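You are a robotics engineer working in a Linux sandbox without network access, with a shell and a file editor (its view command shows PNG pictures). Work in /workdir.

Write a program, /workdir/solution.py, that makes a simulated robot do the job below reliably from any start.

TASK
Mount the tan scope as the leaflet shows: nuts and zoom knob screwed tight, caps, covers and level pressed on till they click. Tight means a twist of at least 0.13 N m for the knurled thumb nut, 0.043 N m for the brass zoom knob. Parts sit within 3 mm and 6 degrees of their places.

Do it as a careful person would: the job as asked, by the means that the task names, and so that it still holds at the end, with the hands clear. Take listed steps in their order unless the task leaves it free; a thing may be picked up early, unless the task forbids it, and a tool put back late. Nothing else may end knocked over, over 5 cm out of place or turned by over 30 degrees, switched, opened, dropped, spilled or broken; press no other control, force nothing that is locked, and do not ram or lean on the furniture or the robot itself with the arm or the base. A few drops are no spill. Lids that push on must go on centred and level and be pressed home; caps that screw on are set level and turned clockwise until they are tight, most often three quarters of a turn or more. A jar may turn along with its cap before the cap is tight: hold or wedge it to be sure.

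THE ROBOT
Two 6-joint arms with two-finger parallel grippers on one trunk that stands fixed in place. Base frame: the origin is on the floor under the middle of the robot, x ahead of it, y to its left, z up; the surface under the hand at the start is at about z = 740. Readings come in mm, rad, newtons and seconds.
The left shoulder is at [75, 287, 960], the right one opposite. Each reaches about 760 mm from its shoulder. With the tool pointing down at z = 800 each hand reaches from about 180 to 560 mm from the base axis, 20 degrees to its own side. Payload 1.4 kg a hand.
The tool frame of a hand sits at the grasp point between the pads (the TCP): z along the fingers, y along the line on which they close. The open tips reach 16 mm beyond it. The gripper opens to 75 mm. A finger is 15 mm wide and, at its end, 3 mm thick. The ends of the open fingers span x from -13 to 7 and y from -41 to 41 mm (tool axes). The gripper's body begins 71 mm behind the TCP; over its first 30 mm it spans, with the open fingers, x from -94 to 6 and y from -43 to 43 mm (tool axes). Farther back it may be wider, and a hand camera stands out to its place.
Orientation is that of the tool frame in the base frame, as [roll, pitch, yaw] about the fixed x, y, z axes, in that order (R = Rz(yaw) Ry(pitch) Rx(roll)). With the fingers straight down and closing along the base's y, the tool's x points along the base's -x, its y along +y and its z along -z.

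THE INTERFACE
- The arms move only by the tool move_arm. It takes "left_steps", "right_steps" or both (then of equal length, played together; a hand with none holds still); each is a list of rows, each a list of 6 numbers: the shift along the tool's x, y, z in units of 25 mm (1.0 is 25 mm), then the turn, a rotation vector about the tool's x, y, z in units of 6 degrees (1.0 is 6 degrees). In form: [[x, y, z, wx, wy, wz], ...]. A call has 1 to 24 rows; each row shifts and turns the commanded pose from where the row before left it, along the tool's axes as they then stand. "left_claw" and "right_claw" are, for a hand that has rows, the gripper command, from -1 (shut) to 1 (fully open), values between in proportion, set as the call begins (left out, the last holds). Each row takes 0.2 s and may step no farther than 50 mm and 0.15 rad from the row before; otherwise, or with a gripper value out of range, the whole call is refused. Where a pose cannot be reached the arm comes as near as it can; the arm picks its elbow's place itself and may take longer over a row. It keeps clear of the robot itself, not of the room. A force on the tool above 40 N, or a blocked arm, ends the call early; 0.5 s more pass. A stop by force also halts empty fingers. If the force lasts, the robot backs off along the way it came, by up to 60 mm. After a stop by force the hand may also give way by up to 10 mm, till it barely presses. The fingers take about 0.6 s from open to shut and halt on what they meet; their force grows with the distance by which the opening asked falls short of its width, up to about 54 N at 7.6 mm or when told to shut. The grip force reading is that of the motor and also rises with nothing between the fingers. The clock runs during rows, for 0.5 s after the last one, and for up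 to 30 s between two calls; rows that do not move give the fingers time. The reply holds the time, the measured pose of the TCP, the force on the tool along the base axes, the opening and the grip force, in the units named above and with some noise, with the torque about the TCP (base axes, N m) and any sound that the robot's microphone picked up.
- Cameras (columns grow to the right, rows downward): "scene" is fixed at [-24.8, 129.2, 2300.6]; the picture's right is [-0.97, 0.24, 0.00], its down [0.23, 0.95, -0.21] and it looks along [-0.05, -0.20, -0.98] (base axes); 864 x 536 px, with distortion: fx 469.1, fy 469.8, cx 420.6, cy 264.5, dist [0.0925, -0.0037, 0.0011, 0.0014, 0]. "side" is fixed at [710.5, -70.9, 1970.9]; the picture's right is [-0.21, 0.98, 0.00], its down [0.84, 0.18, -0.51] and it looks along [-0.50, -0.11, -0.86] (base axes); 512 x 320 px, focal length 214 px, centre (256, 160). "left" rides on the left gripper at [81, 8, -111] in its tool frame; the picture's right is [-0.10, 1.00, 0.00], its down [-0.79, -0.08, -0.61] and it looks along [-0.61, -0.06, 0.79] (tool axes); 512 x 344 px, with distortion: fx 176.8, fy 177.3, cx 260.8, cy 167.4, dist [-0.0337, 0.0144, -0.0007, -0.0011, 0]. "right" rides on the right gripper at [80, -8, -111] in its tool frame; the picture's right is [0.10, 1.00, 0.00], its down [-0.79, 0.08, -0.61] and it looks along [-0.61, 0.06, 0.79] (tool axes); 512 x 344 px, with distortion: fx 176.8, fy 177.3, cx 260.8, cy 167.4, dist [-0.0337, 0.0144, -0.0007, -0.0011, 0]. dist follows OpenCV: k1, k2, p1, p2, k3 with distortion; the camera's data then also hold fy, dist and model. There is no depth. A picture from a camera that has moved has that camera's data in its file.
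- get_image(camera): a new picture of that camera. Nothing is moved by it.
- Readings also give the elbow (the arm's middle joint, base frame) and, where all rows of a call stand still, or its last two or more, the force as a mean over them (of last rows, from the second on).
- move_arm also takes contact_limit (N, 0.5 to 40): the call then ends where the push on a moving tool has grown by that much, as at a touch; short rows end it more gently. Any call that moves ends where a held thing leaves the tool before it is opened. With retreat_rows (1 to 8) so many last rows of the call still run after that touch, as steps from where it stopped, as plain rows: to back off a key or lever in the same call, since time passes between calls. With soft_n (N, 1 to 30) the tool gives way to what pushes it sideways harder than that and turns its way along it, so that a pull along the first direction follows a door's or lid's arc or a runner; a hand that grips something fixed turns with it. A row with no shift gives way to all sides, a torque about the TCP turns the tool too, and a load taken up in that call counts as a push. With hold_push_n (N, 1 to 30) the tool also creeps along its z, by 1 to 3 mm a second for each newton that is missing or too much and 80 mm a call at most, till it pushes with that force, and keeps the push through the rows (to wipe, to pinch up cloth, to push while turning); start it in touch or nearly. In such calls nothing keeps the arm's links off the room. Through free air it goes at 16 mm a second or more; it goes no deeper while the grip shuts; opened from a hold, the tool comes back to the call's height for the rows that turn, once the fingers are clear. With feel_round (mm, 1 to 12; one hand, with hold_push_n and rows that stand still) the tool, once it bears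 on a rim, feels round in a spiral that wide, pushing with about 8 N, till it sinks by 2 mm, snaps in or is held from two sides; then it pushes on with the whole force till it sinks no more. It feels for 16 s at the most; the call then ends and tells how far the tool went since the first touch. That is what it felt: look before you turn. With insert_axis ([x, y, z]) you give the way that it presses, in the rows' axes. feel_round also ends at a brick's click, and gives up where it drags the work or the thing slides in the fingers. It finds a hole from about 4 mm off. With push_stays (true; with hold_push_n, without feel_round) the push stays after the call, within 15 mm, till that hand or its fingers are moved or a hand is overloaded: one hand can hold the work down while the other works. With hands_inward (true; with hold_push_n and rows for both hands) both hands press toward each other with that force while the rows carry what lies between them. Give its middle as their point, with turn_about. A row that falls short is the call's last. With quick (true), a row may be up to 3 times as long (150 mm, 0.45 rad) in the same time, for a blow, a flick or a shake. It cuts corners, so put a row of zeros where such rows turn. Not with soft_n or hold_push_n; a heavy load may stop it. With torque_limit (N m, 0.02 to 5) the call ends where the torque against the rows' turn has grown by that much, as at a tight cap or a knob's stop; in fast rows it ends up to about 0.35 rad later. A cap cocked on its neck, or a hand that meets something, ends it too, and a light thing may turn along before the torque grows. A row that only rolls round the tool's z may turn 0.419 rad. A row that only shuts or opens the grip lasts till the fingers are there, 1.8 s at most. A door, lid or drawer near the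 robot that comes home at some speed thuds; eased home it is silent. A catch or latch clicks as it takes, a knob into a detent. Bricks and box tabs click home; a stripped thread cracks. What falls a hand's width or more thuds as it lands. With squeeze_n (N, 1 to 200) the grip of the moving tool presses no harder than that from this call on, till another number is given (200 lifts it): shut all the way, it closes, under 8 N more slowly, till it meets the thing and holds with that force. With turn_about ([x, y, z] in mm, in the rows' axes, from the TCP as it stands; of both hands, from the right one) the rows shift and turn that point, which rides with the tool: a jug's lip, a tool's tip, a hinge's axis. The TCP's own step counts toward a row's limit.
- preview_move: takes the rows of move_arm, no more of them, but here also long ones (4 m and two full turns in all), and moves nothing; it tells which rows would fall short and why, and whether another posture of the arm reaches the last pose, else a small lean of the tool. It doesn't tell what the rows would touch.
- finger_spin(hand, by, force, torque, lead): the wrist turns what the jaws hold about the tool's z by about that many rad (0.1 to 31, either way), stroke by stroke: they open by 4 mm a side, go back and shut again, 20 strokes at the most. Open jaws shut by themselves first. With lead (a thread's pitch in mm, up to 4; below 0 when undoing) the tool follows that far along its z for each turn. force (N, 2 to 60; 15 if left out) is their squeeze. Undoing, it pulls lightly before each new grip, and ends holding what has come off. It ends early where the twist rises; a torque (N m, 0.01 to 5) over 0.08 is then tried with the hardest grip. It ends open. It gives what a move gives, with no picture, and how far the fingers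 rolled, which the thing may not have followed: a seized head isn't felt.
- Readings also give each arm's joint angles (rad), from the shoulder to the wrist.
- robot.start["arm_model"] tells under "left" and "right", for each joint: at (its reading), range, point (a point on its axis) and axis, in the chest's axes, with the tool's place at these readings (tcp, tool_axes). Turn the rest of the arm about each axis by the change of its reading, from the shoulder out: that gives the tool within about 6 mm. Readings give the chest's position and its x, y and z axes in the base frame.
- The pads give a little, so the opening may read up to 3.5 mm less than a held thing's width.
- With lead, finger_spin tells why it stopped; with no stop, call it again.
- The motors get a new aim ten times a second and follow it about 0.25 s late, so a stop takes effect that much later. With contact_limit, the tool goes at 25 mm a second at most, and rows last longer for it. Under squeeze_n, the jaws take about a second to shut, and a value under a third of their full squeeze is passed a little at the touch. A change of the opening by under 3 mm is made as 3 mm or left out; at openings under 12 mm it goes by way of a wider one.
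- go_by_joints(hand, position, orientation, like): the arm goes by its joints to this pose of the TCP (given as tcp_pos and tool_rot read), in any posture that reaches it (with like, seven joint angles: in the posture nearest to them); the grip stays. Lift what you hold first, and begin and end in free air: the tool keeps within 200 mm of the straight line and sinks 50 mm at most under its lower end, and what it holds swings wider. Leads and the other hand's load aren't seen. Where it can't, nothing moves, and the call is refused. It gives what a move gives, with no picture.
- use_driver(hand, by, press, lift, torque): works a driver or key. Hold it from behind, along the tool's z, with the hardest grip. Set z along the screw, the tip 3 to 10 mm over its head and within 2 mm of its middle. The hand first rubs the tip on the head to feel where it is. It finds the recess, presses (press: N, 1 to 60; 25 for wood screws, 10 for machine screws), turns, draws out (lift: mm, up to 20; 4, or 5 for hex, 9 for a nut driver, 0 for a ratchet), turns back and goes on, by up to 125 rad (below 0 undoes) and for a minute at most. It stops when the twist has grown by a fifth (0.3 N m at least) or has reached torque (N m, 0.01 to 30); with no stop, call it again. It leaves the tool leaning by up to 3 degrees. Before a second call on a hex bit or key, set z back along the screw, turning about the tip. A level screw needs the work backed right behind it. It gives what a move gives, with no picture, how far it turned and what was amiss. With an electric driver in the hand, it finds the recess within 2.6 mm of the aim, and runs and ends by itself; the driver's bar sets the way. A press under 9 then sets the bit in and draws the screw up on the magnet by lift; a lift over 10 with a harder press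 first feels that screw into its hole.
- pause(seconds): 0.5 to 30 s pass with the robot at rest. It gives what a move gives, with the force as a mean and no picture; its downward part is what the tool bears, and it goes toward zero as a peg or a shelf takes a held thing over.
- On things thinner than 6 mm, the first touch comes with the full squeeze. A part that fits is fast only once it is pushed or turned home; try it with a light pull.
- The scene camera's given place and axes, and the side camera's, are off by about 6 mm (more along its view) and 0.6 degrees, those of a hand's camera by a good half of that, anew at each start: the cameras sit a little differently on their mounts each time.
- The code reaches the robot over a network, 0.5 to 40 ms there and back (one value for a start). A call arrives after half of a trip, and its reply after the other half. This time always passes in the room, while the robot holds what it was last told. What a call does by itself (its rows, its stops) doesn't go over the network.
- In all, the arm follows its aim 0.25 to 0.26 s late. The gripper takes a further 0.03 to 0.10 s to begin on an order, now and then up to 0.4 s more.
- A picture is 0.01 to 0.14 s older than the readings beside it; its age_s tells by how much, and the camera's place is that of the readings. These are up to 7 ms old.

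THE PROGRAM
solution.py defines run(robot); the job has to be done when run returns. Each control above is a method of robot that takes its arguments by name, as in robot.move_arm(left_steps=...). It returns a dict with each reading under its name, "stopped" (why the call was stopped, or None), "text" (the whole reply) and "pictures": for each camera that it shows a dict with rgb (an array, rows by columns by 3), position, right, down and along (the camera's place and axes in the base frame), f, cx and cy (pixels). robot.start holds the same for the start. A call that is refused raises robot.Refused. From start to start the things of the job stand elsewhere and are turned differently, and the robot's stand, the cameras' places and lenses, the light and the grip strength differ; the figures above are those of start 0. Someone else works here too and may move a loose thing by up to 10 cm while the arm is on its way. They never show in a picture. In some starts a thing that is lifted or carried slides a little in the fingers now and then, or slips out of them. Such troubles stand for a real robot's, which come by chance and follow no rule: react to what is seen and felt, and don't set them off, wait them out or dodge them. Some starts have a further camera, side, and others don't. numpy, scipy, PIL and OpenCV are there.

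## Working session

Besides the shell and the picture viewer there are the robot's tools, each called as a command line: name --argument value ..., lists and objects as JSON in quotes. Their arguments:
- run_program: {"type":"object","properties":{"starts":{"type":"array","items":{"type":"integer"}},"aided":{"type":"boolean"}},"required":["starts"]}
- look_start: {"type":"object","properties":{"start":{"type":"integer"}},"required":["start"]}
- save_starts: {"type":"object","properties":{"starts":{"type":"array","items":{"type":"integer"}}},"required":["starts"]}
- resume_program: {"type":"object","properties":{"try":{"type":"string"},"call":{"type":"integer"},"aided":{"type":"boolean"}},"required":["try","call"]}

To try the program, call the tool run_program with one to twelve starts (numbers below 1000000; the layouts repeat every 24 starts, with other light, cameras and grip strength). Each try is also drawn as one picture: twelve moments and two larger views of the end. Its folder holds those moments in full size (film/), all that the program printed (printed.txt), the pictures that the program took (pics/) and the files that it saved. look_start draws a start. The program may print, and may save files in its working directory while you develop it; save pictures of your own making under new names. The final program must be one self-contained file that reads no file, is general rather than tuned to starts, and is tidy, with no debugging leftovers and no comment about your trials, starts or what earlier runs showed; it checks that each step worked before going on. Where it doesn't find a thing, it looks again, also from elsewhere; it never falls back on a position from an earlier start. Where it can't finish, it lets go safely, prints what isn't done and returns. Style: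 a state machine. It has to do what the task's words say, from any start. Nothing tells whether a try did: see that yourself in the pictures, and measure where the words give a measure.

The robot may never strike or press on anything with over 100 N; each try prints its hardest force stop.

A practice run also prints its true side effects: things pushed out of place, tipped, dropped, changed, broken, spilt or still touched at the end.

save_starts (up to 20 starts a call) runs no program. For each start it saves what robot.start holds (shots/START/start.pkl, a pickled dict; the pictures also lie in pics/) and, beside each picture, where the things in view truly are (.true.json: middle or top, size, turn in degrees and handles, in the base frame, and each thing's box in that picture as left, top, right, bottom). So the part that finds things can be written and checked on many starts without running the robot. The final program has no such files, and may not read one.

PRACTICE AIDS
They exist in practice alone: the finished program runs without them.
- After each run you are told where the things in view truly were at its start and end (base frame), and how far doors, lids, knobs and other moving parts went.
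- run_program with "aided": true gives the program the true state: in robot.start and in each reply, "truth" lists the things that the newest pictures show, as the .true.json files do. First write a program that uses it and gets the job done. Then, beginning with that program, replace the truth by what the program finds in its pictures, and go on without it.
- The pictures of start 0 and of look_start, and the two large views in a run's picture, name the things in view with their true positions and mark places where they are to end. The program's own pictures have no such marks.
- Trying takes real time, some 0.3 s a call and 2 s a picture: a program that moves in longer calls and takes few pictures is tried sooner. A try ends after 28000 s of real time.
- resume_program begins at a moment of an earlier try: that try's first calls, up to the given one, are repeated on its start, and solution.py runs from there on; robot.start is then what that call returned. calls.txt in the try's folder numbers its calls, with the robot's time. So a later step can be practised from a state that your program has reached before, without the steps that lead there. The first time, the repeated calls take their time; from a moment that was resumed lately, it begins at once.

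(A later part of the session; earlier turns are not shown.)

```bash
cd /workdir; cat src/a_geom.py src/b_mesh.py src/c_shapes.py
```

```text
import functools
import itertools
import math

import cv2
import numpy as np
from scipy.spatial import ConvexHull, KDTree
from scipy.spatial.transform import Rotation

# ---------------------------------------------------------------------------
# Rigid motions. Poses are 4 x 4 matrices, lengths are millimetres.
# ---------------------------------------------------------------------------

DEG = math.pi / 180
X, Y, Z = np.eye(3)
DOWN = np.diag([-1.0, 1.0, -1.0])


def norm(v):
    return float(np.linalg.norm(v))


def unit(v):
    v = np.asarray(v, float)
    return v / np.maximum(np.linalg.norm(v, axis=-1, keepdims=True), 1e-12)


def turn(vector):
    """Rotation matrix of a rotation vector."""
    return cv2.Rodrigues(np.array(vector, float))[0]


def rotvec(matrix):
    return Rotation.from_matrix(matrix[:3, :3]).as_rotvec()


def rot(axis, degrees):
    return turn(np.asarray(axis) * degrees * DEG)


def spun(axis, angles):
    """Rotation matrices about an axis, for one angle or a stack of them."""
    cross = np.array([(0, -axis[2], axis[1]), (axis[2], 0, -axis[0]), (-axis[1], axis[0], 0)])
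    angles = np.asarray(angles)[..., None, None]
    return np.eye(3) + np.sin(angles) * cross + (1 - np.cos(angles)) * (cross @ cross)


def pose(position=(0, 0, 0), rotation=np.eye(3)):
    result = np.zeros(np.shape(position)[:-1] + (4, 4))
    result[..., :3, :3], result[..., :3, 3], result[..., 3, 3] = rotation, position, 1
    return result


def inverse(frame):
    return pose(-frame[:3, :3].T @ frame[:3, 3], frame[:3, :3].T)


def apply(frame, points):
    return np.asarray(points, float) @ frame[:3, :3].T + frame[:3, 3]


def shifted(frame, shift):
    return pose(frame[:3, 3] + shift, frame[:3, :3])


def nudged(frame, twist):
    """The frame shifted and turned about its own origin, along the outer axes."""
    return pose(frame[:3, 3] + twist[:3], turn(twist[3:]) @ frame[:3, :3])


def twist_between(start, end):
    return np.r_[end[:3, 3] - start[:3, 3], rotvec(end[:3, :3] @ start[:3, :3].T)]


def travel_of(twist):
    """How far a twist moves things, a turn counted at a hand's length."""
    return norm(twist[:3]) + 150 * norm(twist[3:])


def gap_to_line(points, start, end):
    """The distances of points from the straight stretch between two others; all may be stacks."""
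    along = np.clip(((points - start) * (end - start)).sum(-1) / ((end - start) ** 2).sum(-1), 0, 1)
    return np.linalg.norm(points - start - along[..., None] * (end - start), axis=-1)


def angle_between(a, b):
    return math.degrees(math.acos(np.clip(unit(a) @ unit(b), -1, 1)))


def align(a, b):
    """Smallest rotation that takes direction a to direction b."""
    axis = np.cross(unit(a), unit(b))
    if norm(axis) < 1e-9:
        axis = np.cross(a, X if abs(unit(a)[0]) < 0.9 else Y)
    return rot(unit(axis), angle_between(a, b))


def hand_axes(yaw=0.0, lean=0.0, side=0.0):
    """Tool axes: fingers down, leaned away from the camera, then yawed."""
    return rot(Z, yaw) @ rot(Y, -lean) @ rot(X, side) @ DOWN


# ---------------------------------------------------------------------------
# Triangle meshes
# ---------------------------------------------------------------------------

# Each material under neutral light: its colour, how much its brightness and its hue vary,
# and how strongly its brightness flickers from pixel to pixel.
LOOKS = {
    "unknown": ((115, 112, 108), 9.0, 9.0, 8),
    "table": ((160, 124, 84), 0.26, 0.05, 9),
    "green": ((127, 142, 119), 0.20, 0.025, 5),
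    "black": ((37, 37, 38), 0.33, 0.05, 6),
    "steel": ((106, 107, 108), 0.42, 0.04, 35),
    "plate": ((89, 91, 94), 0.30, 0.035, 5),
    "tan": ((125, 102, 68), 0.27, 0.04, 7),
    "brass": ((114, 88, 28), 0.32, 0.09, 14),
    "orange": ((132, 60, 23), 0.36, 0.11, 7),
    "red": ((120, 37, 32), 0.30, 0.12, 7),
    "lime": ((165, 185, 72), 0.25, 0.12, 12),
    "wood": ((112, 88, 56), 0.36, 0.05, 7),
    "finger": ((42, 41, 37), 0.42, 0.07, 5),
    "hole": ((18, 17, 17), 0.45, 0.15, 6),
    "label": ((165, 158, 146), 0.30, 0.05, 20),
}
MATERIAL = {name: index for index, name in enumerate(LOOKS)}


class Solid:
    """Triangles with one material each; 'quiet' solids hide things but give no edges."""

    def __init__(self, vertices, faces, materials, quiet=False):
        self.vertices = np.array(vertices, float)
        self.faces = np.array(faces, int)
        self.materials = np.array([MATERIAL[name] for name in materials])
        self.quiet = quiet

    def at(self, position=(0, 0, 0), rotation=None):
        self.vertices = apply(pose(position, rotation), self.vertices)
        return self


def lathe(profile, material, sides=32, quiet=False):
    """Solid of revolution about z; the (radius, z) profile runs anticlockwise."""
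    names = [material] * (len(profile) - 1) if isinstance(material, str) else material
    angles = np.arange(sides) * 2 * math.pi / sides
    vertices, rings = [], []
    for radius, height in profile:
        count = sides if radius > 0 else 1
        rings.append(len(vertices) + np.arange(sides + 1) % count)
        vertices += [(radius * math.cos(a), radius * math.sin(a), height) for a in angles[:count]]
    faces, materials = [], []
    for low, high, name in zip(rings, rings[1:], names):
        for k in range(sides):
            for face in ((low[k], low[k + 1], high[k + 1]), (low[k], high[k + 1], high[k])):
                if len(set(face)) == 3:
                    faces.append(face)
                    materials.append(name)
    return Solid(vertices, faces, materials, quiet)


def rod(radius, low, high, material, sides=24, quiet=False):
    return lathe([(0, low), (radius, low), (radius, high), (0, high)], material, sides, quiet)


def ear_triangles(outline):
    """Triangulates a simple anticlockwise polygon."""
    def area(a, b, c):
        return (b[0] - a[0]) * (c[1] - a[1]) - (b[1] - a[1]) * (c[0] - a[0])

    left, triangles = list(range(len(outline))), []
    while len(left) > 3:
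        for k in range(len(left)):
            ear = left[k - 2], left[k - 1], left[k]
            a, b, c = (outline[i] for i in ear)
            others = (outline[i] for i in left if i not in ear)
            if area(a, b, c) > 1e-6 and not any(
                    min(area(a, b, p), area(b, c, p), area(c, a, p)) > -1e-6 for p in others):
                break
        triangles.append(ear)
        left.remove(ear[1])
    return triangles + [tuple(left)]


def prism(outline, low, high, material, quiet=False):
    """An anticlockwise (x, z) outline drawn out along y; the two ends may be lists."""
    n = len(outline)
    lows, highs = np.broadcast_to(low, n), np.broadcast_to(high, n)
    vertices = [(x, y, z) for ends in (lows, highs) for (x, z), y in zip(outline, ends)]
    faces = []
    for a, b, c in ear_triangles(outline):
        faces += [(a, b, c), (n + a, n + c, n + b)]
    for a in range(n):
        b = (a + 1) % n
        faces += [(a, n + a, n + b), (a, n + b, b)]
    return Solid(vertices, faces, [material] * len(faces), quiet)


def block(xs, ys, zs, material, quiet=False):
    outline = [(xs[0], zs[0]), (xs[1], zs[0]), (xs[1], zs[1]), (xs[0], zs[1])]
    return prism(outline, ys[0], ys[1], material, quiet)


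def loft(sections, material, quiet=False):
    """A solid through rectangles (z, x from, x to, y from, y to), lowest z first."""
    vertices = [(x, y, z) for z, x0, x1, y0, y1 in sections
                for x, y in ((x0, y0), (x1, y0), (x1, y1), (x0, y1))]
    top = len(vertices) - 4
    faces = [(0, 2, 1), (0, 3, 2), (top, top + 1, top + 2), (top, top + 2, top + 3)]
    for base, k in itertools.product(range(0, top, 4), range(4)):
        a, b = base + k, base + (k + 1) % 4
        faces += [(a, b, b + 4), (a, b + 4, a + 4)]
    return Solid(vertices, faces, [material] * len(faces), quiet)


def arc(radius, start, end, centre_z=0.0, steps=12):
    return [(radius * math.cos(a), centre_z + radius * math.sin(a))
            for a in np.linspace(start, end, steps + 1)]


class Mesh:
    """Several solids as one shape, with the edges that can show in a picture."""

    def __init__(self, solids, folds=1, swell=0.25):
        """folds: in how many equal ways it can be turned about z; swell: by how many
        pixels its outline may seem too wide or too narrow."""
        self.spins = np.array([pose(rotation=rot(Z, 360 * k / folds)) for k in range(folds)])
        self.round, self.swell = folds > 2, swell
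        starts = np.cumsum([0] + [len(solid.vertices) for solid in solids])
        self.vertices = np.vstack([solid.vertices for solid in solids])
        self.faces = np.vstack([solid.faces + start for solid, start in zip(solids, starts)])
        self.materials = np.concatenate([solid.materials for solid in solids])
        quiet = np.concatenate([[solid.quiet] * len(solid.faces) for solid in solids])
        corners = self.vertices[self.faces]
        self.normals = unit(np.cross(corners[:, 1] - corners[:, 0], corners[:, 2] - corners[:, 0]))
        self.centre = (self.vertices.min(0) + self.vertices.max(0)) / 2
        self.radius = np.linalg.norm(self.vertices - self.centre, axis=1).max()
        sides = {}
        for index in np.flatnonzero(~quiet):
            a, b, c = self.faces[index]
            for edge in ((a, b), (b, c), (c, a)):
                sides.setdefault((min(edge), max(edge)), []).append(index)
        table = np.array([edge + tuple(pair) for edge, pair in sides.items() if len(pair) == 2],
                         int).reshape(-1, 4)
        bend = (self.normals[table[:, 2]] * self.normals[table[:, 3]]).sum(1)
        painted = self.materials[table[:, 2]] != self.materials[table[:, 3]]
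        keep = painted | (bend < 0.9999)
        self.edges, self.edge_faces = table[keep, :2], table[keep, 2:]
        self.sharp = (painted | (bend < math.cos(40 * DEG)))[keep]

    def nearest_spin(self, frame, model):
        """Of the frames in which the mesh looks the same, the one turned least from the model."""
        if self.round:
            return pose(frame[:3, 3], align(model[:3, 2], frame[:3, 2]) @ model[:3, :3])
        return max(frame @ self.spins, key=lambda spun: (spun[:3, :3] * model[:3, :3]).sum())

    def turn_between(self, frame, model):
        return norm(twist_between(self.nearest_spin(frame, model), model)[3:]) / DEG

    def hull(self):
        return Hull(self.vertices)

    def colours(self):
        """The materials that cover a good part of it."""
        corners = self.vertices[self.faces]
        areas = np.linalg.norm(np.cross(corners[:, 1] - corners[:, 0], corners[:, 2] - corners[:, 0]), axis=1)
        return np.flatnonzero(np.bincount(self.materials, areas) > 0.16 * areas.sum())

    def cloud(self):
        """Points all over the surface, about 3 mm apart."""
        corners = self.vertices[self.faces]
        longest = np.linalg.norm(corners - np.roll(corners, 1, 1), axis=2).max(1)
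        points = [self.vertices]
        for triangle, count in zip(corners, np.ceil(longest / 2.5).astype(int)):
            a, b = np.triu_indices(count + 1)
            points.append(np.c_[a, b - a, count - b] @ triangle / count)
        points = np.vstack(points)
        return points[np.unique(np.rint(points / 3), axis=0, return_index=True)[1]]

    def rests(self):
        """Poses in which it can lie on the plane z = 0; those that look alike count once."""
        corners = self.vertices[self.faces]
        volumes = np.linalg.det(corners)
        weight_at = volumes @ corners.sum(1) / (4 * volumes.sum())
        found = []
        for plane in np.unique(ConvexHull(self.vertices).equations.round(4), axis=0):
            frame = pose((0, 0, -plane[3]), align(plane[:3], -Z))
            points = apply(frame, self.vertices)
            foot = ConvexHull(points[points[:, 2] < 0.45, :2], qhull_options="QJ")
            margin = -(foot.equations @ np.r_[apply(frame, weight_at)[:2], 1]).max()
            if margin > 0.3 and -plane[3] < 100:
                found.append((margin, frame))
        kept = []
        for _, frame in sorted(found, key=lambda rest: -rest[0]):
            ups = (frame @ self.spins)[:, 2, :3]
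            if all((ups @ other[2, :3]).max() < math.cos(12 * DEG) for other in kept):
                kept.append(frame)
        return kept


class Hull:
    """A convex piece for clearance checks."""

    def __init__(self, points):
        hull = ConvexHull(points)
        self.corners = hull.points[hull.vertices]
        self.planes = np.unique(hull.equations.round(5), axis=0)
        self.low, self.high = self.corners.min(0), self.corners.max(0)

    def gaps(self, points):
        """A lower bound of the distance of each point, a column each; below zero inside."""
        return (self.planes[:, :3] @ points + self.planes[:, 3:]).max(0)

    def distance(self, points, limit):
        """The gap to the nearest point, up to the limit."""
        return self.gaps(within(points, self.low - limit, self.high + limit)).min(initial=limit)


def within(points, low, high):
    """Those of the points, a column each, that lie in a box."""
    return points.compress(((points > low[:, None]) & (points < high[:, None])).all(0), 1)


def box_corners(xs, ys, zs):
    return np.array(list(itertools.product(xs, ys, zs)), float)


# ---------------------------------------------------------------------------
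# The things of the job. The board's frame has its origin on the board's top
# under the middle of the jig; a part goes onto its seat along its own -z.
# ---------------------------------------------------------------------------

BOARD_HALF = np.array([155.0, 430.0])
BOARD_THICKNESS = 12.0
BOARD_RIM = np.array([(x * BOARD_HALF[0], y * BOARD_HALF[1], 0) for side in (-1, 1) for along in np.linspace(-1, 1, 300)
                      for x, y in ((side, along), (along, side))])
PLATE_TOP = 13.8
AXIS_HEIGHT = 60.0
SADDLE_TOP = 59.3
STUD_X, STUD_Y, STUD_TOP = 29.0, 52.0, 75.0
EAR = 6.9
SEAT_TOP = 27.0
BOSS_Y, BOSS_TOP = 92.4, 29.3
ALONG_Y = rot(X, -90)
ROUND = 36


def span(middle, half):
    return middle - half, middle + half


def spot(radius, x, y, z):
    """The dark mouth of a hole."""
    return rod(radius, z - 0.3, z + 0.05, "hole", 16).at((x, y, 0))


def board_shape():
    xs, ys = span(0, BOARD_HALF[0]), span(0, BOARD_HALF[1])
    return Mesh([block(xs, ys, (-BOARD_THICKNESS, -0.1), "wood", quiet=True),
                 block(xs, ys, (-0.2, 0), "green"),
                 block((-152, -136.3), (-416.7, -305.3), (-0.1, 0.1), "label")])


def stands_shape():
    """The pegs, blocks and cradle that the parts are laid out on."""
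    solids = [rod(2.1, 0, 11.7, "wood", 10).at((x, y, 0)) for x in (-70.4, -10.1) for y in (-230.4, -285.4)]
    solids += [block(span(-20, 11.8), span(-370, 11.8), (0, 14), "wood"),
               block(span(101.2, 14.6), span(-371.2, 8.7), (0, 12), "wood"),
               block(span(110, 17), span(215, 11.5), (0, 16), "wood", quiet=True)]
    for place, axes, offset in (((-74, -164, 0), None, 19.3), ((-59, 364, 0), None, 18),
                                ((-70, 281, 0), rot(Z, 90), 14)):
        solids += [block(span(x, 3.5), span(0, 11), (0, 5), "wood", quiet=True).at(place, axes)
                   for x in (-offset, offset)]
    fork = [(-23.4, 0), (23.4, 0), (23.4, 30.3), (15.3, 30.3), (15.3, 19), (-15.3, 19), (-15.3, 30.3), (-23.4, 30.3)]
    solids += [prism(fork, *span(y, 7.8), "wood", quiet=True).at((110, 0, 0)) for y in (153.4, 273.7)]
    return Mesh(solids)


def jig_shape():
    solids = [block(span(0, 45), span(0, 100), (0, PLATE_TOP), "plate"),
              block((-43, -25), (-70, 0), (13.7, 13.9), "label"),
              block(span(0, 10.5), span(0, 84), (PLATE_TOP, 22), "steel", quiet=True),
              block(span(0, 16.8), span(0, 63.7), (18.3, 39.6), "black")]
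    dip = math.asin((AXIS_HEIGHT - SADDLE_TOP) / 15.2)
    saddle = ([(-36, 37), (36, 37), (36, SADDLE_TOP)] + arc(15.2, -dip, dip - math.pi, AXIS_HEIGHT)
              + [(-36, SADDLE_TOP)])
    for y in (-STUD_Y, STUD_Y):
        solids.append(prism(saddle, *span(y, 9.9), "black"))
        solids += [rod(2.4, SADDLE_TOP, STUD_TOP, "steel", 12).at((x, y, 0)) for x in (-STUD_X, STUD_X)]
    return Mesh(solids)


def scope_shape():
    outline = [((0, -154), "hole"), ((23, -154), "hole"), ((23, -161.8), "black"), ((25.7, -161.8), "black"),
               ((25.7, -151.6), "tan"), ((25.7, -120.7), "tan"), ((15, -77.9), "tan"), ((15, 72.1), "tan"),
               ((20.9, 80.9), "tan"), ((20.9, 84.3), "black"), ((22.3, 84.3), "black"), ((22.3, 100.4), "black"),
               ((20.9, 100.4), "tan"), ((20.9, 151.9), "black"), ((20.9, 162.2), "black"),
               ((17.5, 162.2), "hole"), ((17.5, 156), "hole"), ((0, 156), "hole")]
    points, materials = zip(*outline)
    return Mesh([lathe(points, materials, 28).at(rotation=ALONG_Y),
                 block(span(0, 18.2), span(0, 19.4), span(0, 17.8), "tan"),
                 rod(11, 17.8, 32.6, "brass"),
                 rod(8.8, 18.2, 30.2, "brass").at(rotation=rot(Y, -90)),
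                 rod(5.6, 21, BOSS_TOP, "tan", 16).at((0, BOSS_Y, 0)),
                 spot(2.2, 0, BOSS_Y, BOSS_TOP)])


def strap_shape(with_seat):
    inner, outer = math.asin(0.5 / 15.4), math.asin((EAR + 0.5) / 20.6)
    outline = ([(-35.8, 0)] + arc(15.4, math.pi - inner, inner, -0.5) + [(35.8, 0), (35.8, EAR)]
               + arc(20.6, outer, math.pi - outer, -0.5) + [(-35.8, EAR)])
    solids = [prism(outline, -9.8, 9.8, "black")] + [spot(2.7, x, 0, EAR) for x in (-STUD_X, STUD_X)]
    if with_seat:
        solids += [block(span(0, 10.8), span(0, 9.8), (19, SEAT_TOP), "red"), spot(3.5, 0, 0, SEAT_TOP)]
    return Mesh(solids, 2)


def nut_shape():
    profile = [(0, -14.4), (2.5, -14.5), (5.4, -14.5), (5.4, 3), (10.2, 3), (10.2, 14.5), (0, 14.5)]
    return Mesh([lathe(profile, ["hole"] + ["steel"] * 5, 20)], ROUND, swell=0.8)


def knob_shape():
    profile = [(0, -17), (1.9, -17), (1.9, -8), (4.6, -8), (4.6, 0), (7, 0), (7, 17), (0, 17)]
    return Mesh([lathe(profile, ["steel"] * 2 + ["brass"] * 5, 20)], ROUND)


def level_shape():
    return Mesh([block(span(0, 14.6), span(0, 7.6), (8, 19.7), "red"),
                 block(span(0, 11), span(0, 3.3), (18.7, 20.1), "lime"),
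                 rod(3, 0, 8, "black", 12)], 2)


def cup_shape(radius, height, bore, material):
    top = height / 2
    return Mesh([lathe([(0, top - 2.5), (bore, top - 2.5), (bore, -top), (radius, -top), (radius, top), (0, top)],
                       material, 28)], ROUND)


# Sections of one finger: z, x from and to, y from and to, counted from the pad.
FINGER = [(-58, -92, 6, 2, 24), (-42, -55, 6, 1.6, 20), (-11.3, -28.4, 6, 0.7, 7.3), (14.7, -5.6, 6, -0.1, 2.6)]
PALM = (-94, 7), (-65, 65), (-200, -55)


@functools.lru_cache(maxsize=8)
def hand_shape(opening):
    half = opening / 2
    return Mesh([loft([(z, a, b, half + c, half + d) for z, a, b, c, d in FINGER], "finger"),
                 loft([(z, a, b, -half - d, -half - c) for z, a, b, c, d in FINGER], "finger"),
                 block(*PALM, "finger", quiet=True)])


# How many times more room than a fingertip each of the hand's hulls should have.
HULL_MARGINS = np.array([1.5, 1.5, 1.5, 1.5, 1, 1, 2.5, 2.5, 2.5, 2.5])


@functools.lru_cache(maxsize=None)
def hand_hulls(narrow, wide):
    """The room that the fingers sweep between two openings; the palm, the wrist and the camera on its stalk."""
    rings = [box_corners((a, b), (narrow / 2 + c, wide / 2 + d), [z]) for z, a, b, c, d in FINGER]
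    fingers = [Hull(np.vstack(pair) * (1, side, 1)) for pair in zip(rings, rings[1:]) for side in (1, -1)]
    camera = [(x, y, z) for x, z in ((70, -118), (93, -100), (110, -123), (87, -142)) for y in (-26, 26)]
    return fingers + [Hull(box_corners(PALM[0], PALM[1], (-100, -55))),
                      Hull(box_corners((-100, 12), (-56, 56), (-215, -100))),
                      Hull(camera), Hull(box_corners((0, 85), (-22, 22), (-150, -108)))]


SHAPES = {
    "table": Mesh([block((-260, 700), (-900, 900), (-32, -BOARD_THICKNESS), "table", quiet=True)]),
    "board": board_shape(),
    "stands": stands_shape(),
    "jig": jig_shape(),
    "scope": scope_shape(),
    "red strap": strap_shape(True),
    "plain strap": strap_shape(False),
    "nut": nut_shape(),
    "knob": knob_shape(),
    "large cap": cup_shape(16.9, 20, 12, "black"),
    "small cap": cup_shape(14, 19.4, 9.5, "black"),
    "big cover": cup_shape(29, 17.4, 26, "orange"),
    "small cover": cup_shape(23.6, 17.4, 21, "orange"),
    "level": level_shape(),
}
```

```bash
cd /workdir; ps -o pid,ppid,cmd -u agent | head; cat src/d_vision.py src/e_kinematics.py
```

```text
  PID  PPID CMD
  445   444 bash /dev/fd/3
 5231     1 bash /dev/fd/3
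 5839  5231 sleep 20
 5881   445 bash /dev/fd/3
 5882  5881 bash /dev/fd/3
 5884  5882 ps -o pid,ppid,cmd -u agent
 5885  5882 head
# ---------------------------------------------------------------------------
# Pictures: projection, ray casting and edge matching
# ---------------------------------------------------------------------------

# Brightness and two colour differences.
TO_OPPONENT = np.array([[0.33, 0.34, 0.33], [1.0, -1.0, 0.0], [0.45, 0.45, -0.9]])
PALETTE = np.array([look[0] for look in LOOKS.values()], float) @ TO_OPPONENT.T
SHADE_SPREAD, HUE_SPREAD, FLICKER = np.array([look[1:] for look in LOOKS.values()], float).T


def tone(opponent):
    """Log brightness and hue of colours."""
    bright = np.maximum(opponent[..., :1], 0) + 25
    return np.concatenate([np.log(bright), opponent[..., 1:] / bright], -1)


def misfit(tones, material, slack=0.0):
    """Squared distance of tones from a material's, in units of its spread."""
    gap = tones - tone(PALETTE)[material]
    return ((gap[..., 0] / SHADE_SPREAD[material]) ** 2
            + (gap[..., 1] ** 2 + gap[..., 2] ** 2) / (HUE_SPREAD[material] + slack) ** 2)


def likelihood(tones, material):
    """Log density of tones on a material, with heavy tails."""
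    return -3 * np.log1p(misfit(tones, material) / 4) - np.log(SHADE_SPREAD * HUE_SPREAD ** 2)[material]


def edge_filters():
    """For each pair of materials: the colour mix that rises by 1 from the first to the
    second, and how far that step stands out of the flicker."""
    step = PALETTE[None] - PALETTE[:, None]
    doubt = (SHADE_SPREAD * (PALETTE[:, 0] + 25)) ** 2
    doubt = np.minimum(doubt[None] + doubt[:, None], 1e4)
    step[..., 0] *= np.clip(1 - 0.8 * doubt / np.maximum(step[..., 0] ** 2, 1), 0, 1)
    noise = np.full(step.shape, 3.5 ** 2)
    noise[..., 0] = (FLICKER[None] ** 2 + FLICKER[:, None] ** 2) / 2
    power = (step ** 2 / noise).sum(-1)
    filters = step / noise / np.maximum(power, 1)[..., None]
    power[0, :] = power[:, 0] = 0
    return filters, np.sqrt(power)


EDGE_FILTER, EDGE_POWER = edge_filters()


class Picture:
    """One camera picture with its lens model."""

    def __init__(self, data):
        self.rgb = np.asarray(data["rgb"], np.float32)
        self.height, self.width = self.rgb.shape[:2]
        self.focal = np.array([data["f"], data.get("fy", data["f"])], float)
        self.centre = np.array([data["cx"], data["cy"]], float) - 0.5
        self.dist = np.array(data.get("dist", np.zeros(5)), float)
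        axes = np.array([data["right"], data["down"], data["along"]], float).T
        self.given = pose(data["position"], Rotation.from_matrix(axes).as_matrix())
        self.balance(np.ones(3))

    def balance(self, gain):
        """Takes the camera's brightness and colour cast out."""
        self.colour = cv2.GaussianBlur(self.rgb * np.float32(gain), (0, 0), 0.5)
        self.opponent = self.colour @ np.float32(TO_OPPONENT.T)

    def pixels(self, flat):
        """Pixels of points (x / z, y / z) of the camera's frame."""
        k1, k2, p1, p2, k3 = self.dist
        x, y = flat[..., 0], flat[..., 1]
        r2 = np.minimum(x * x + y * y, 4.0)
        scale = 1 + r2 * (k1 + r2 * (k2 + r2 * k3))
        bent = np.stack([x * scale + 2 * p1 * x * y + p2 * (r2 + 2 * x * x),
                         y * scale + p1 * (r2 + 2 * y * y) + 2 * p2 * x * y], -1)
        return bent * self.focal + self.centre

    def flat(self, pixels):
        pixels = np.asarray(pixels, float)
        flat = (pixels - self.centre) / self.focal
        for _ in range(6):
            flat = flat + (pixels - self.pixels(flat)) / self.focal
        return flat

    def inside(self, pixels, margin=2):
        return ((pixels >= margin) & (pixels < np.array([self.width, self.height]) - 1 - margin)).all(-1)

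    def sample(self, image, pixels):
        """Image values at an (n, m, 2) array of pixels."""
        pixels = np.float32(pixels)
        return cv2.remap(image, pixels[..., 0], pixels[..., 1], cv2.INTER_CUBIC,
                         borderMode=cv2.BORDER_REPLICATE)


def flatten(points):
    return points[..., :2] / np.maximum(points[..., 2:], 1e-3)


def rays_of(flat):
    return np.concatenate([flat, np.ones(flat.shape[:-1] + (1,))], -1)


def cast(bodies, flat):
    """First hit of each ray on (mesh, pose in the camera's frame) pairs.

    Gives the depth, the body's index (-1 for none), the material and the normal.
    """
    rays = np.float32(rays_of(flat))
    lengths = np.linalg.norm(rays, axis=1)
    depth = np.full(len(rays), np.inf)
    owner = np.full(len(rays), -1)
    material = np.zeros(len(rays), int)
    normal = np.zeros((len(rays), 3))
    for index, (mesh, frame) in enumerate(bodies):
        centre = apply(frame, mesh.centre)
        gap = centre @ centre - mesh.radius ** 2
        near = np.flatnonzero(rays @ centre > lengths * math.sqrt(gap)) if gap > 0 else np.arange(len(rays))
        if not len(near):
            continue
        corners = apply(frame, mesh.vertices)[mesh.faces]
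        normals = mesh.normals @ frame[:3, :3].T
        offsets = (normals * corners[:, 0]).sum(1)
        front = np.flatnonzero((offsets < -1e-6) & (corners[..., 2].max(1) > 1))
        if not len(front):
            continue
        corners = corners[front]
        walls = np.float32(unit(np.cross(corners, np.roll(corners, -1, 1))))
        for chunk in np.array_split(near, 1 + len(near) * len(front) // 400000):
            bundle = rays[chunk]
            hit = bundle @ walls[:, 0].T < 1e-6
            hit &= bundle @ walls[:, 1].T < 1e-6
            hit &= bundle @ walls[:, 2].T < 1e-6
            ray, face = np.divmod(np.flatnonzero(hit), len(front))
            ray, face = chunk[ray], front[face]
            distance = offsets[face] / np.minimum((rays[ray] * normals[face]).sum(1), -1e-9)
            order = np.argsort(-distance)
            order = order[distance[order] < depth[ray[order]]]
            ray, face = ray[order], face[order]
            depth[ray], owner[ray] = distance[order], index
            material[ray], normal[ray] = mesh.materials[face], normals[face]
    return depth, owner, material, normal


def edge_samples(mesh, frame, picture, spacing):
    """Points along the outlines and creases of a mesh, with their directions, in its own frame."""
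    vertices = apply(frame, mesh.vertices)
    facing = ((mesh.normals @ frame[:3, :3].T) * vertices[mesh.faces[:, 0]]).sum(1) < 0
    first, second = facing[mesh.edge_faces].T
    chosen = np.flatnonzero((first != second) | (mesh.sharp & first))
    start, end = vertices[mesh.edges[chosen, 0]], vertices[mesh.edges[chosen, 1]]
    ahead = np.maximum(start[:, 2], end[:, 2]) > 25
    chosen, start, end = chosen[ahead], start[ahead], end[ahead]
    with np.errstate(divide="ignore", invalid="ignore"):
        cut = (25 - start[:, 2]) / (end[:, 2] - start[:, 2])
    low, high = np.where(start[:, 2] < 25, cut, 0.0), np.where(end[:, 2] < 25, cut, 1.0)
    a, b = start + low[:, None] * (end - start), start + high[:, None] * (end - start)
    length = np.linalg.norm(flatten(a) - flatten(b), axis=1) * picture.focal[0]
    total = np.r_[0, np.cumsum(np.minimum(length / spacing, 150))]
    marks = np.arange(0.5, total[-1])
    k = np.searchsorted(total, marks) - 1
    share = (marks - total[k]) / (total[k + 1] - total[k])
    share = share / b[k, 2] / (share / b[k, 2] + (1 - share) / a[k, 2])
    start, end = mesh.vertices[mesh.edges[chosen[k], 0]], mesh.vertices[mesh.edges[chosen[k], 1]]
    return start + (low[k] + share * (high[k] - low[k]))[:, None] * (end - start), end - start


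class Edges:
    """The visible model edges of a scene, each with its match strength across the edge."""

    STEP = 0.5

    def __init__(self, picture, bodies, members, reach, spacing=2.0):
        """members are the indices of the bodies to be matched; reach and spacing are in pixels."""
        self.picture = picture
        rows = []
        for index in members:
            mesh, frame = bodies[index]
            local, tangent = edge_samples(mesh, frame, picture, spacing * (1 + mesh.radius / 300))
            rows.append((np.full(len(local), index), local, apply(frame, local), tangent @ frame[:3, :3].T))
        self.owner, self.local, self.points, tangent = (np.concatenate(column) for column in zip(*rows))
        self.flat = flatten(self.points)
        run = unit(tangent[:, :2] - self.flat * tangent[:, 2:])
        self.across = np.stack([-run[:, 1], run[:, 0]], 1)
        self.keep(picture.inside(picture.pixels(self.flat)) & (np.abs(self.flat) < 1.8).all(1))
        self.keep(cast(bodies, self.flat)[0] > self.points[:, 2] - 1.0)
        self.offsets = np.arange(-reach, reach + 0.01, self.STEP)
        self.strength = self.trust = np.zeros((0, len(self.offsets)))
        self.weight = self.outward = np.zeros(0)
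        if len(self.owner):
            self.measure(bodies)

    def keep(self, mask):
        for name, value in vars(self).items():
            if name != "offsets" and isinstance(value, np.ndarray):
                setattr(self, name, value[mask])

    def beside(self, offsets):
        steps = np.asarray(offsets)[None, :, None] / self.picture.focal[0]
        return self.flat[:, None] + steps * self.across[:, None]

    def measure(self, bodies):
        count = len(self.owner)
        depth, owner, material, normal = cast(bodies, self.beside([-2.4, -0.8, 0.8, 2.4]).reshape(-1, 2))
        depth, owner, material = (value.reshape(count, 4) for value in (depth, owner, material))
        normal = normal.reshape(count, 4, 3)
        wide = np.arange(self.offsets[0] - 2, self.offsets[-1] + 2.01, self.STEP)
        pixels = self.picture.pixels(self.beside(wide))
        line = self.picture.sample(self.picture.opponent, pixels)
        first, second = material[:, 1], material[:, 2]
        slope = line[:, 6:-2] - line[:, 2:-6]
        unsure = EDGE_POWER[first, second] < 4
        signed = np.maximum(np.einsum("nmc,nc->nm", slope, EDGE_FILTER[first, second]), 0)
        either = np.linalg.norm(slope, axis=2) / (25 + 2 * (FLICKER[first] + FLICKER[second]))[:, None]
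        tones = tone(line)
        slack = 0.1 * np.linalg.norm(tone(PALETTE)[first, 1:] - tone(PALETTE)[second, 1:], axis=1)[:, None]
        doubt = misfit(tones[:, :-8], first[:, None], slack) + misfit(tones[:, 8:], second[:, None], slack)
        strength = np.where(unsure[:, None], either, signed)
        self.trust = 1 / (1 + (doubt / 14) ** 2)
        self.strength = strength * self.picture.inside(pixels[:, 4:-4], 1)
        self.outward = 1.0 * (owner[:, 1] == self.owner) - (owner[:, 2] == self.owner)
        plain = material[:, 1] == material[:, 2]
        flush = plain & ((normal[:, 1] * normal[:, 2]).sum(1) > 0.8)
        crowded = ((material[:, 0] != material[:, 1]) | (material[:, 2] != material[:, 3]))
        hidden = ((depth[:, 1:3] < self.points[:, 2:] - 3) & (owner[:, 1:3] != self.owner[:, None])).any(1)
        self.weight = np.where(plain, 0.25, 1.0) * np.where(crowded, 0.4, 1.0) * np.where(unsure & ~plain, 0.4, 1.0)
        self.keep(~flush & ~hidden)

    def match(self, guess, spread):
        """Where the edge lies across each sample, near the guess, and how clearly it shows."""
        strength = self.strength
        peak = np.zeros(strength.shape, bool)
        peak[:, 1:-1] = (strength[:, 1:-1] >= strength[:, :-2]) & (strength[:, 1:-1] > strength[:, 2:])
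        away = (self.offsets[None] - guess[:, None]) / np.reshape(spread, (-1, 1))
        best = np.argmax(np.minimum(strength, 0.6) * self.trust * peak * np.exp(-0.5 * away ** 2), 1)
        rows = np.arange(len(best))
        best = np.clip(best, 1, len(self.offsets) - 2)
        left, middle, right = strength[rows, best - 1], strength[rows, best], strength[rows, best + 1]
        fine = np.clip(0.5 * (left - right) / np.minimum(left - 2 * middle + right, -1e-6), -1, 1)
        clarity = np.clip((middle - 0.08) / 0.25, 0, 1) * self.trust[rows, best] * peak[rows, best]
        return self.offsets[best] + fine * self.STEP, clarity

    def shift_of(self, points):
        """How far the samples have moved across their edges when they lie at these points."""
        return ((flatten(points) - self.flat) * self.across).sum(-1) * self.picture.focal[0]

    def gradient(self, points):
        """Pixels across the edge per millimetre along the camera's axes."""
        lateral = self.across * self.picture.focal[0] / points[:, 2:]
        return np.c_[lateral, -(lateral * flatten(points)).sum(1)]

    def jacobian(self, points, origin):
        """Pixels across the edge per unit of a twist about the origin."""
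        gradient = self.gradient(points)
        return np.c_[gradient, np.cross(points - origin, gradient)]

    def search(self, origin, doubt):
        """The twist within the doubt (a covariance) that best lays the edges on the picture's."""
        values, vectors = np.linalg.eigh(doubt)
        root = vectors * np.sqrt(np.maximum(values, 0))
        slopes = self.jacobian(self.points, origin) @ root / self.STEP
        gain = np.float32(self.weight[:, None] * self.trust * np.minimum(self.strength, 0.6))
        rows, middle = np.arange(len(gain)), len(self.offsets) // 2
        draws = np.random.default_rng(0)
        mean, scatter = np.zeros(6), 1.3 * np.eye(6)
        for _ in range(7):
            blur = max(0.35 * math.sqrt(((slopes @ scatter) ** 2).sum(1).mean()), 1.0)
            table = cv2.GaussianBlur(gain, (0, 1), blur) * math.sqrt(blur)
            tries = mean + draws.standard_normal((240, 6)) @ scatter.T
            columns = np.clip(np.rint(tries @ slopes.T).astype(int) + middle, 0, 2 * middle)
            scores = table[rows, columns].mean(1) - 0.002 * (tries ** 2).sum(1)
            best = tries[np.argsort(-scores)[:24]]
            mean = best.mean(0)
            scatter = np.linalg.cholesky(0.75 * np.cov(best.T) + 0.25 * scatter @ scatter.T)
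        return root @ mean


class Fit:
    """Some bodies of a scene fitted to a picture as one rigid thing.

    The twist is about the first body's origin, along the camera's axes. 'share' is the part of
    the outline that was found, 'amount' how much outline there was to find.
    """

    def __init__(self, picture, bodies, members, doubt, accept=None):
        self.origin, self.swell = bodies[members[0]][1][:3, 3], bodies[members[0]][0].swell
        self.twist, self.share, self.amount = np.zeros(6), 0.0, 0.0
        self.information = self.pull = None
        edges = self.edges(picture, bodies, members, 3.0, accept)
        if edges.weight.sum() < 6:
            return
        slopes = edges.jacobian(edges.points, self.origin)
        blur = math.sqrt(np.percentile(((slopes @ doubt) * slopes).sum(1), 80))
        if blur > 1.0:
            wide = self.edges(picture, bodies, members, min(round(2.7 * blur + 2), 30), accept)
            self.twist = wide.search(self.origin, doubt)
        for spreads in ((2.5, 1.8), (1.5, 1.2, 1.2)):
            if self.twist.any():
                edges = self.edges(picture, bodies, members, 4.0, accept)
            if edges.weight.sum() < 6:
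                return
            self.refine(edges, doubt, spreads)
        self.amount = edges.weight.sum()

    def motion(self):
        return nudged(pose(self.origin), self.twist) @ pose(-self.origin)

    def edges(self, picture, bodies, members, reach, accept):
        motion = self.motion()
        moved = [(mesh, motion @ frame if index in members else frame) for index, (mesh, frame) in enumerate(bodies)]
        edges = Edges(picture, moved, members, reach)
        if accept:
            edges.keep(accept(edges))
        return edges

    def refine(self, edges, doubt, spreads):
        """Robust Gauss-Newton steps; the whole outline may seem a little swollen or shrunk."""
        unmoved = apply(inverse(self.motion()), edges.points)
        for spread in spreads:
            points = apply(self.motion(), unmoved)
            expected = edges.shift_of(points)
            found, clarity = edges.match(expected, spread)
            miss = found - expected
            weight = edges.weight * clarity / (1 + (2 * miss / spread) ** 2)
            self.share = (edges.weight * clarity * np.exp(-0.5 * (miss / 0.9) ** 2)).sum() / edges.weight.sum()
            slopes = np.c_[edges.jacobian(points, self.origin + self.twist[:3]), edges.outward]
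            information = slopes.T @ (slopes * weight[:, None]) / 0.6 ** 2
            pull = slopes.T @ (weight * miss) / 0.6 ** 2
            swell = information[:6, 6] / (information[6, 6] + 1 / self.swell ** 2)
            self.information = information[:6, :6] - np.outer(swell, information[6, :6])
            self.pull = pull[:6] - swell * pull[6] + self.information @ self.twist
            self.twist = doubt @ np.linalg.solve(np.eye(6) + self.information @ doubt, self.pull)


# ---------------------------------------------------------------------------
# Kinematics of one arm: swing, shoulder, elbow, wrist pitch, wrist lean, roll
# ---------------------------------------------------------------------------

SHOULDER = {"left": np.array([60.0, 300.0, 960.0]), "right": np.array([60.0, -300.0, 960.0])}
HIP, UPPER_ARM, FOREARM, WRIST_LINK = 20.0, 264.0, np.array([245.0, 0.0, 60.0]), 74.0
WRIST_TO_TCP = np.array([44.0, 0.0, 166.3])
CHEST_CORNER = np.array([166.0, 880.0])  # x of its front and z of its top
LOWEST = np.array([-1.7, -1.53, 0.3, -1.53, -1.53, -2.05])
HIGHEST = np.array([1.7, 2.05, 3.05, 1.53, 1.53, 2.05])
STIFFNESS = 1000 * np.array([290.0, 290.0, 200.0, 16.0, 15.0, 8.0])  # N mm for each radian


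def joints_from_reading(side, angles):
    sign = 1 if side == "right" else -1
    return np.array([sign * angles[0], angles[1], angles[3], angles[4],
                     sign * (math.pi / 2 - angles[5]), -sign * angles[6]])


def chain(side, joints):
    """The tool's pose, and a point on each joint's axis with that axis; the joints may be a stack."""
    angles = np.moveaxis(joints, -1, 0)
    swing = spun(Z, angles[0])
    shoulder = SHOULDER[side] + swing[..., 0] * HIP
    elbow = shoulder + (swing @ spun(Y, angles[1]))[..., 2] * UPPER_ARM
    knuckle = elbow + swing @ spun(Y, angles[1] + angles[2] - math.pi / 2) @ FOREARM
    pitched = swing @ spun(Y, angles[1:4].sum(0) - math.pi)
    wrist = knuckle - pitched[..., 2] * WRIST_LINK
    leaned = pitched @ spun(X, angles[4])
    axes = leaned @ spun(Z, angles[5]) @ DOWN
    return (pose(wrist + axes @ WRIST_TO_TCP, axes),
            np.stack([shoulder - swing[..., 0] * HIP, shoulder, elbow, knuckle, wrist, wrist], -2),
            np.stack([swing[..., 2]] + [swing[..., 1]] * 3 + [pitched[..., 0], leaned[..., 2]], -2))


def forward(side, joints):
    return chain(side, joints)[0]


def solve(side, tools):
    """Joints for one tool pose or a stack of them; past full stretch the elbow goes beyond its limit."""
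    axes = tools[..., :3, :3]
    wrist = tools[..., :3, 3] - axes @ WRIST_TO_TCP - SHOULDER[side]
    swing = np.arctan2(wrist[..., 1], wrist[..., 0])
    level = axes @ DOWN
    cos, sin = np.cos(swing)[..., None], np.sin(swing)[..., None]
    ahead = cos * level[..., 0, :] + sin * level[..., 1, :]
    aside = cos * level[..., 1, :] - sin * level[..., 0, :]
    pitch = np.arctan2(ahead[..., 2], level[..., 2, 2])
    out = np.hypot(wrist[..., 0], wrist[..., 1]) - HIP + WRIST_LINK * np.sin(pitch)
    up = wrist[..., 2] + WRIST_LINK * np.cos(pitch)
    forearm = norm(FOREARM)
    fold = (out ** 2 + up ** 2 - UPPER_ARM ** 2 - forearm ** 2) / (2 * UPPER_ARM * forearm)
    bend = np.arccos(np.clip(fold, -1, 1))
    shoulder = np.arctan2(out, up) - np.arctan2(forearm * np.sin(bend), UPPER_ARM + forearm * np.cos(bend))
    elbow = bend + math.atan2(FOREARM[2], FOREARM[0])
    return np.stack([swing, shoulder, elbow - np.maximum(fold - 1, 0), pitch + math.pi - shoulder - elbow,
                     -np.arcsin(np.clip(aside[..., 2], -1, 1)), np.arctan2(aside[..., 0], aside[..., 1])], -1)


def room_in_joints(joints):
    """Distance to the nearest joint limit; a nearly straight elbow counts as one."""
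    room = np.minimum(joints - LOWEST, HIGHEST - joints)
    room[..., 2] = np.minimum(room[..., 2], (joints[..., 2] - LOWEST[2] - 0.1) / 3)
    return room.min(-1)


class Balls:
    """An arm as a cluster of balls, at one set of joint angles or a stack of them."""

    HAND_RADII, LINK_RADII = np.array([18, 18, 52, 52, 42, 28]), np.array([54, 54, 54, 50, 45, 45, 45])

    def __init__(self, side, joints, opening):
        tool, points, _ = chain(side, joints)
        hand = np.array([(-15, opening / 2, -10, 1), (-15, -opening / 2, -10, 1), (-44, 14, -92, 1), (-44, -14, -92, 1),
                         (-44, 0, -166, 1), (72, 0, -132, 1)])
        self.hand = hand @ tool[..., :3, :].swapaxes(-1, -2)
        self.shoulder, self.elbow, knuckle = (points[..., k:k + 1, :] for k in (1, 2, 3))
        self.links = np.concatenate([self.shoulder + (self.elbow - self.shoulder) * k / 4 for k in (1, 2, 3, 4)]
                                    + [self.elbow + (knuckle - self.elbow) * k / 3 for k in (1, 2, 3)], -2)

    def room_at_trunk(self):
        """How far the hand is from the chest and from its own upper arm."""
        beyond = self.hand[..., ::2] - CHEST_CORNER
        chest = np.linalg.norm(np.maximum(beyond, 0), axis=-1) + np.minimum(beyond.max(-1), 0)
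        upper_arm = gap_to_line(self.hand, self.shoulder, self.elbow) - self.LINK_RADII[0]
        return (np.minimum(chest, upper_arm) - self.HAND_RADII).min(-1)

    def room_beside(self, other):
        mine, theirs = (np.concatenate([balls.hand, balls.links], -2) for balls in (self, other))
        radii = np.r_[self.HAND_RADII, self.LINK_RADII]
        return (np.linalg.norm(mine[..., None, :] - theirs, axis=-1) - radii[:, None] - radii).min((-1, -2))


def gravity_torques(tool, points, axes, load):
    """N m on each joint from the links' weight and a load (kg) at the fingers."""
    masses = [(1, 1.47, points[1:3].mean(0)), (2, 0.98, points[2:4].mean(0)), (3, 0.87, points[4]),
              (5, 0.7, apply(tool, (-41, 0, -91))), (5, load, tool[:3, 3])]
    torques = np.zeros(6)
    for last, mass, centre in masses:
        moments = (np.cross(centre - points, -Z) * axes).sum(1)
        torques[:last + 1] += 9.81e-3 * mass * moments[:last + 1]
    return torques
```

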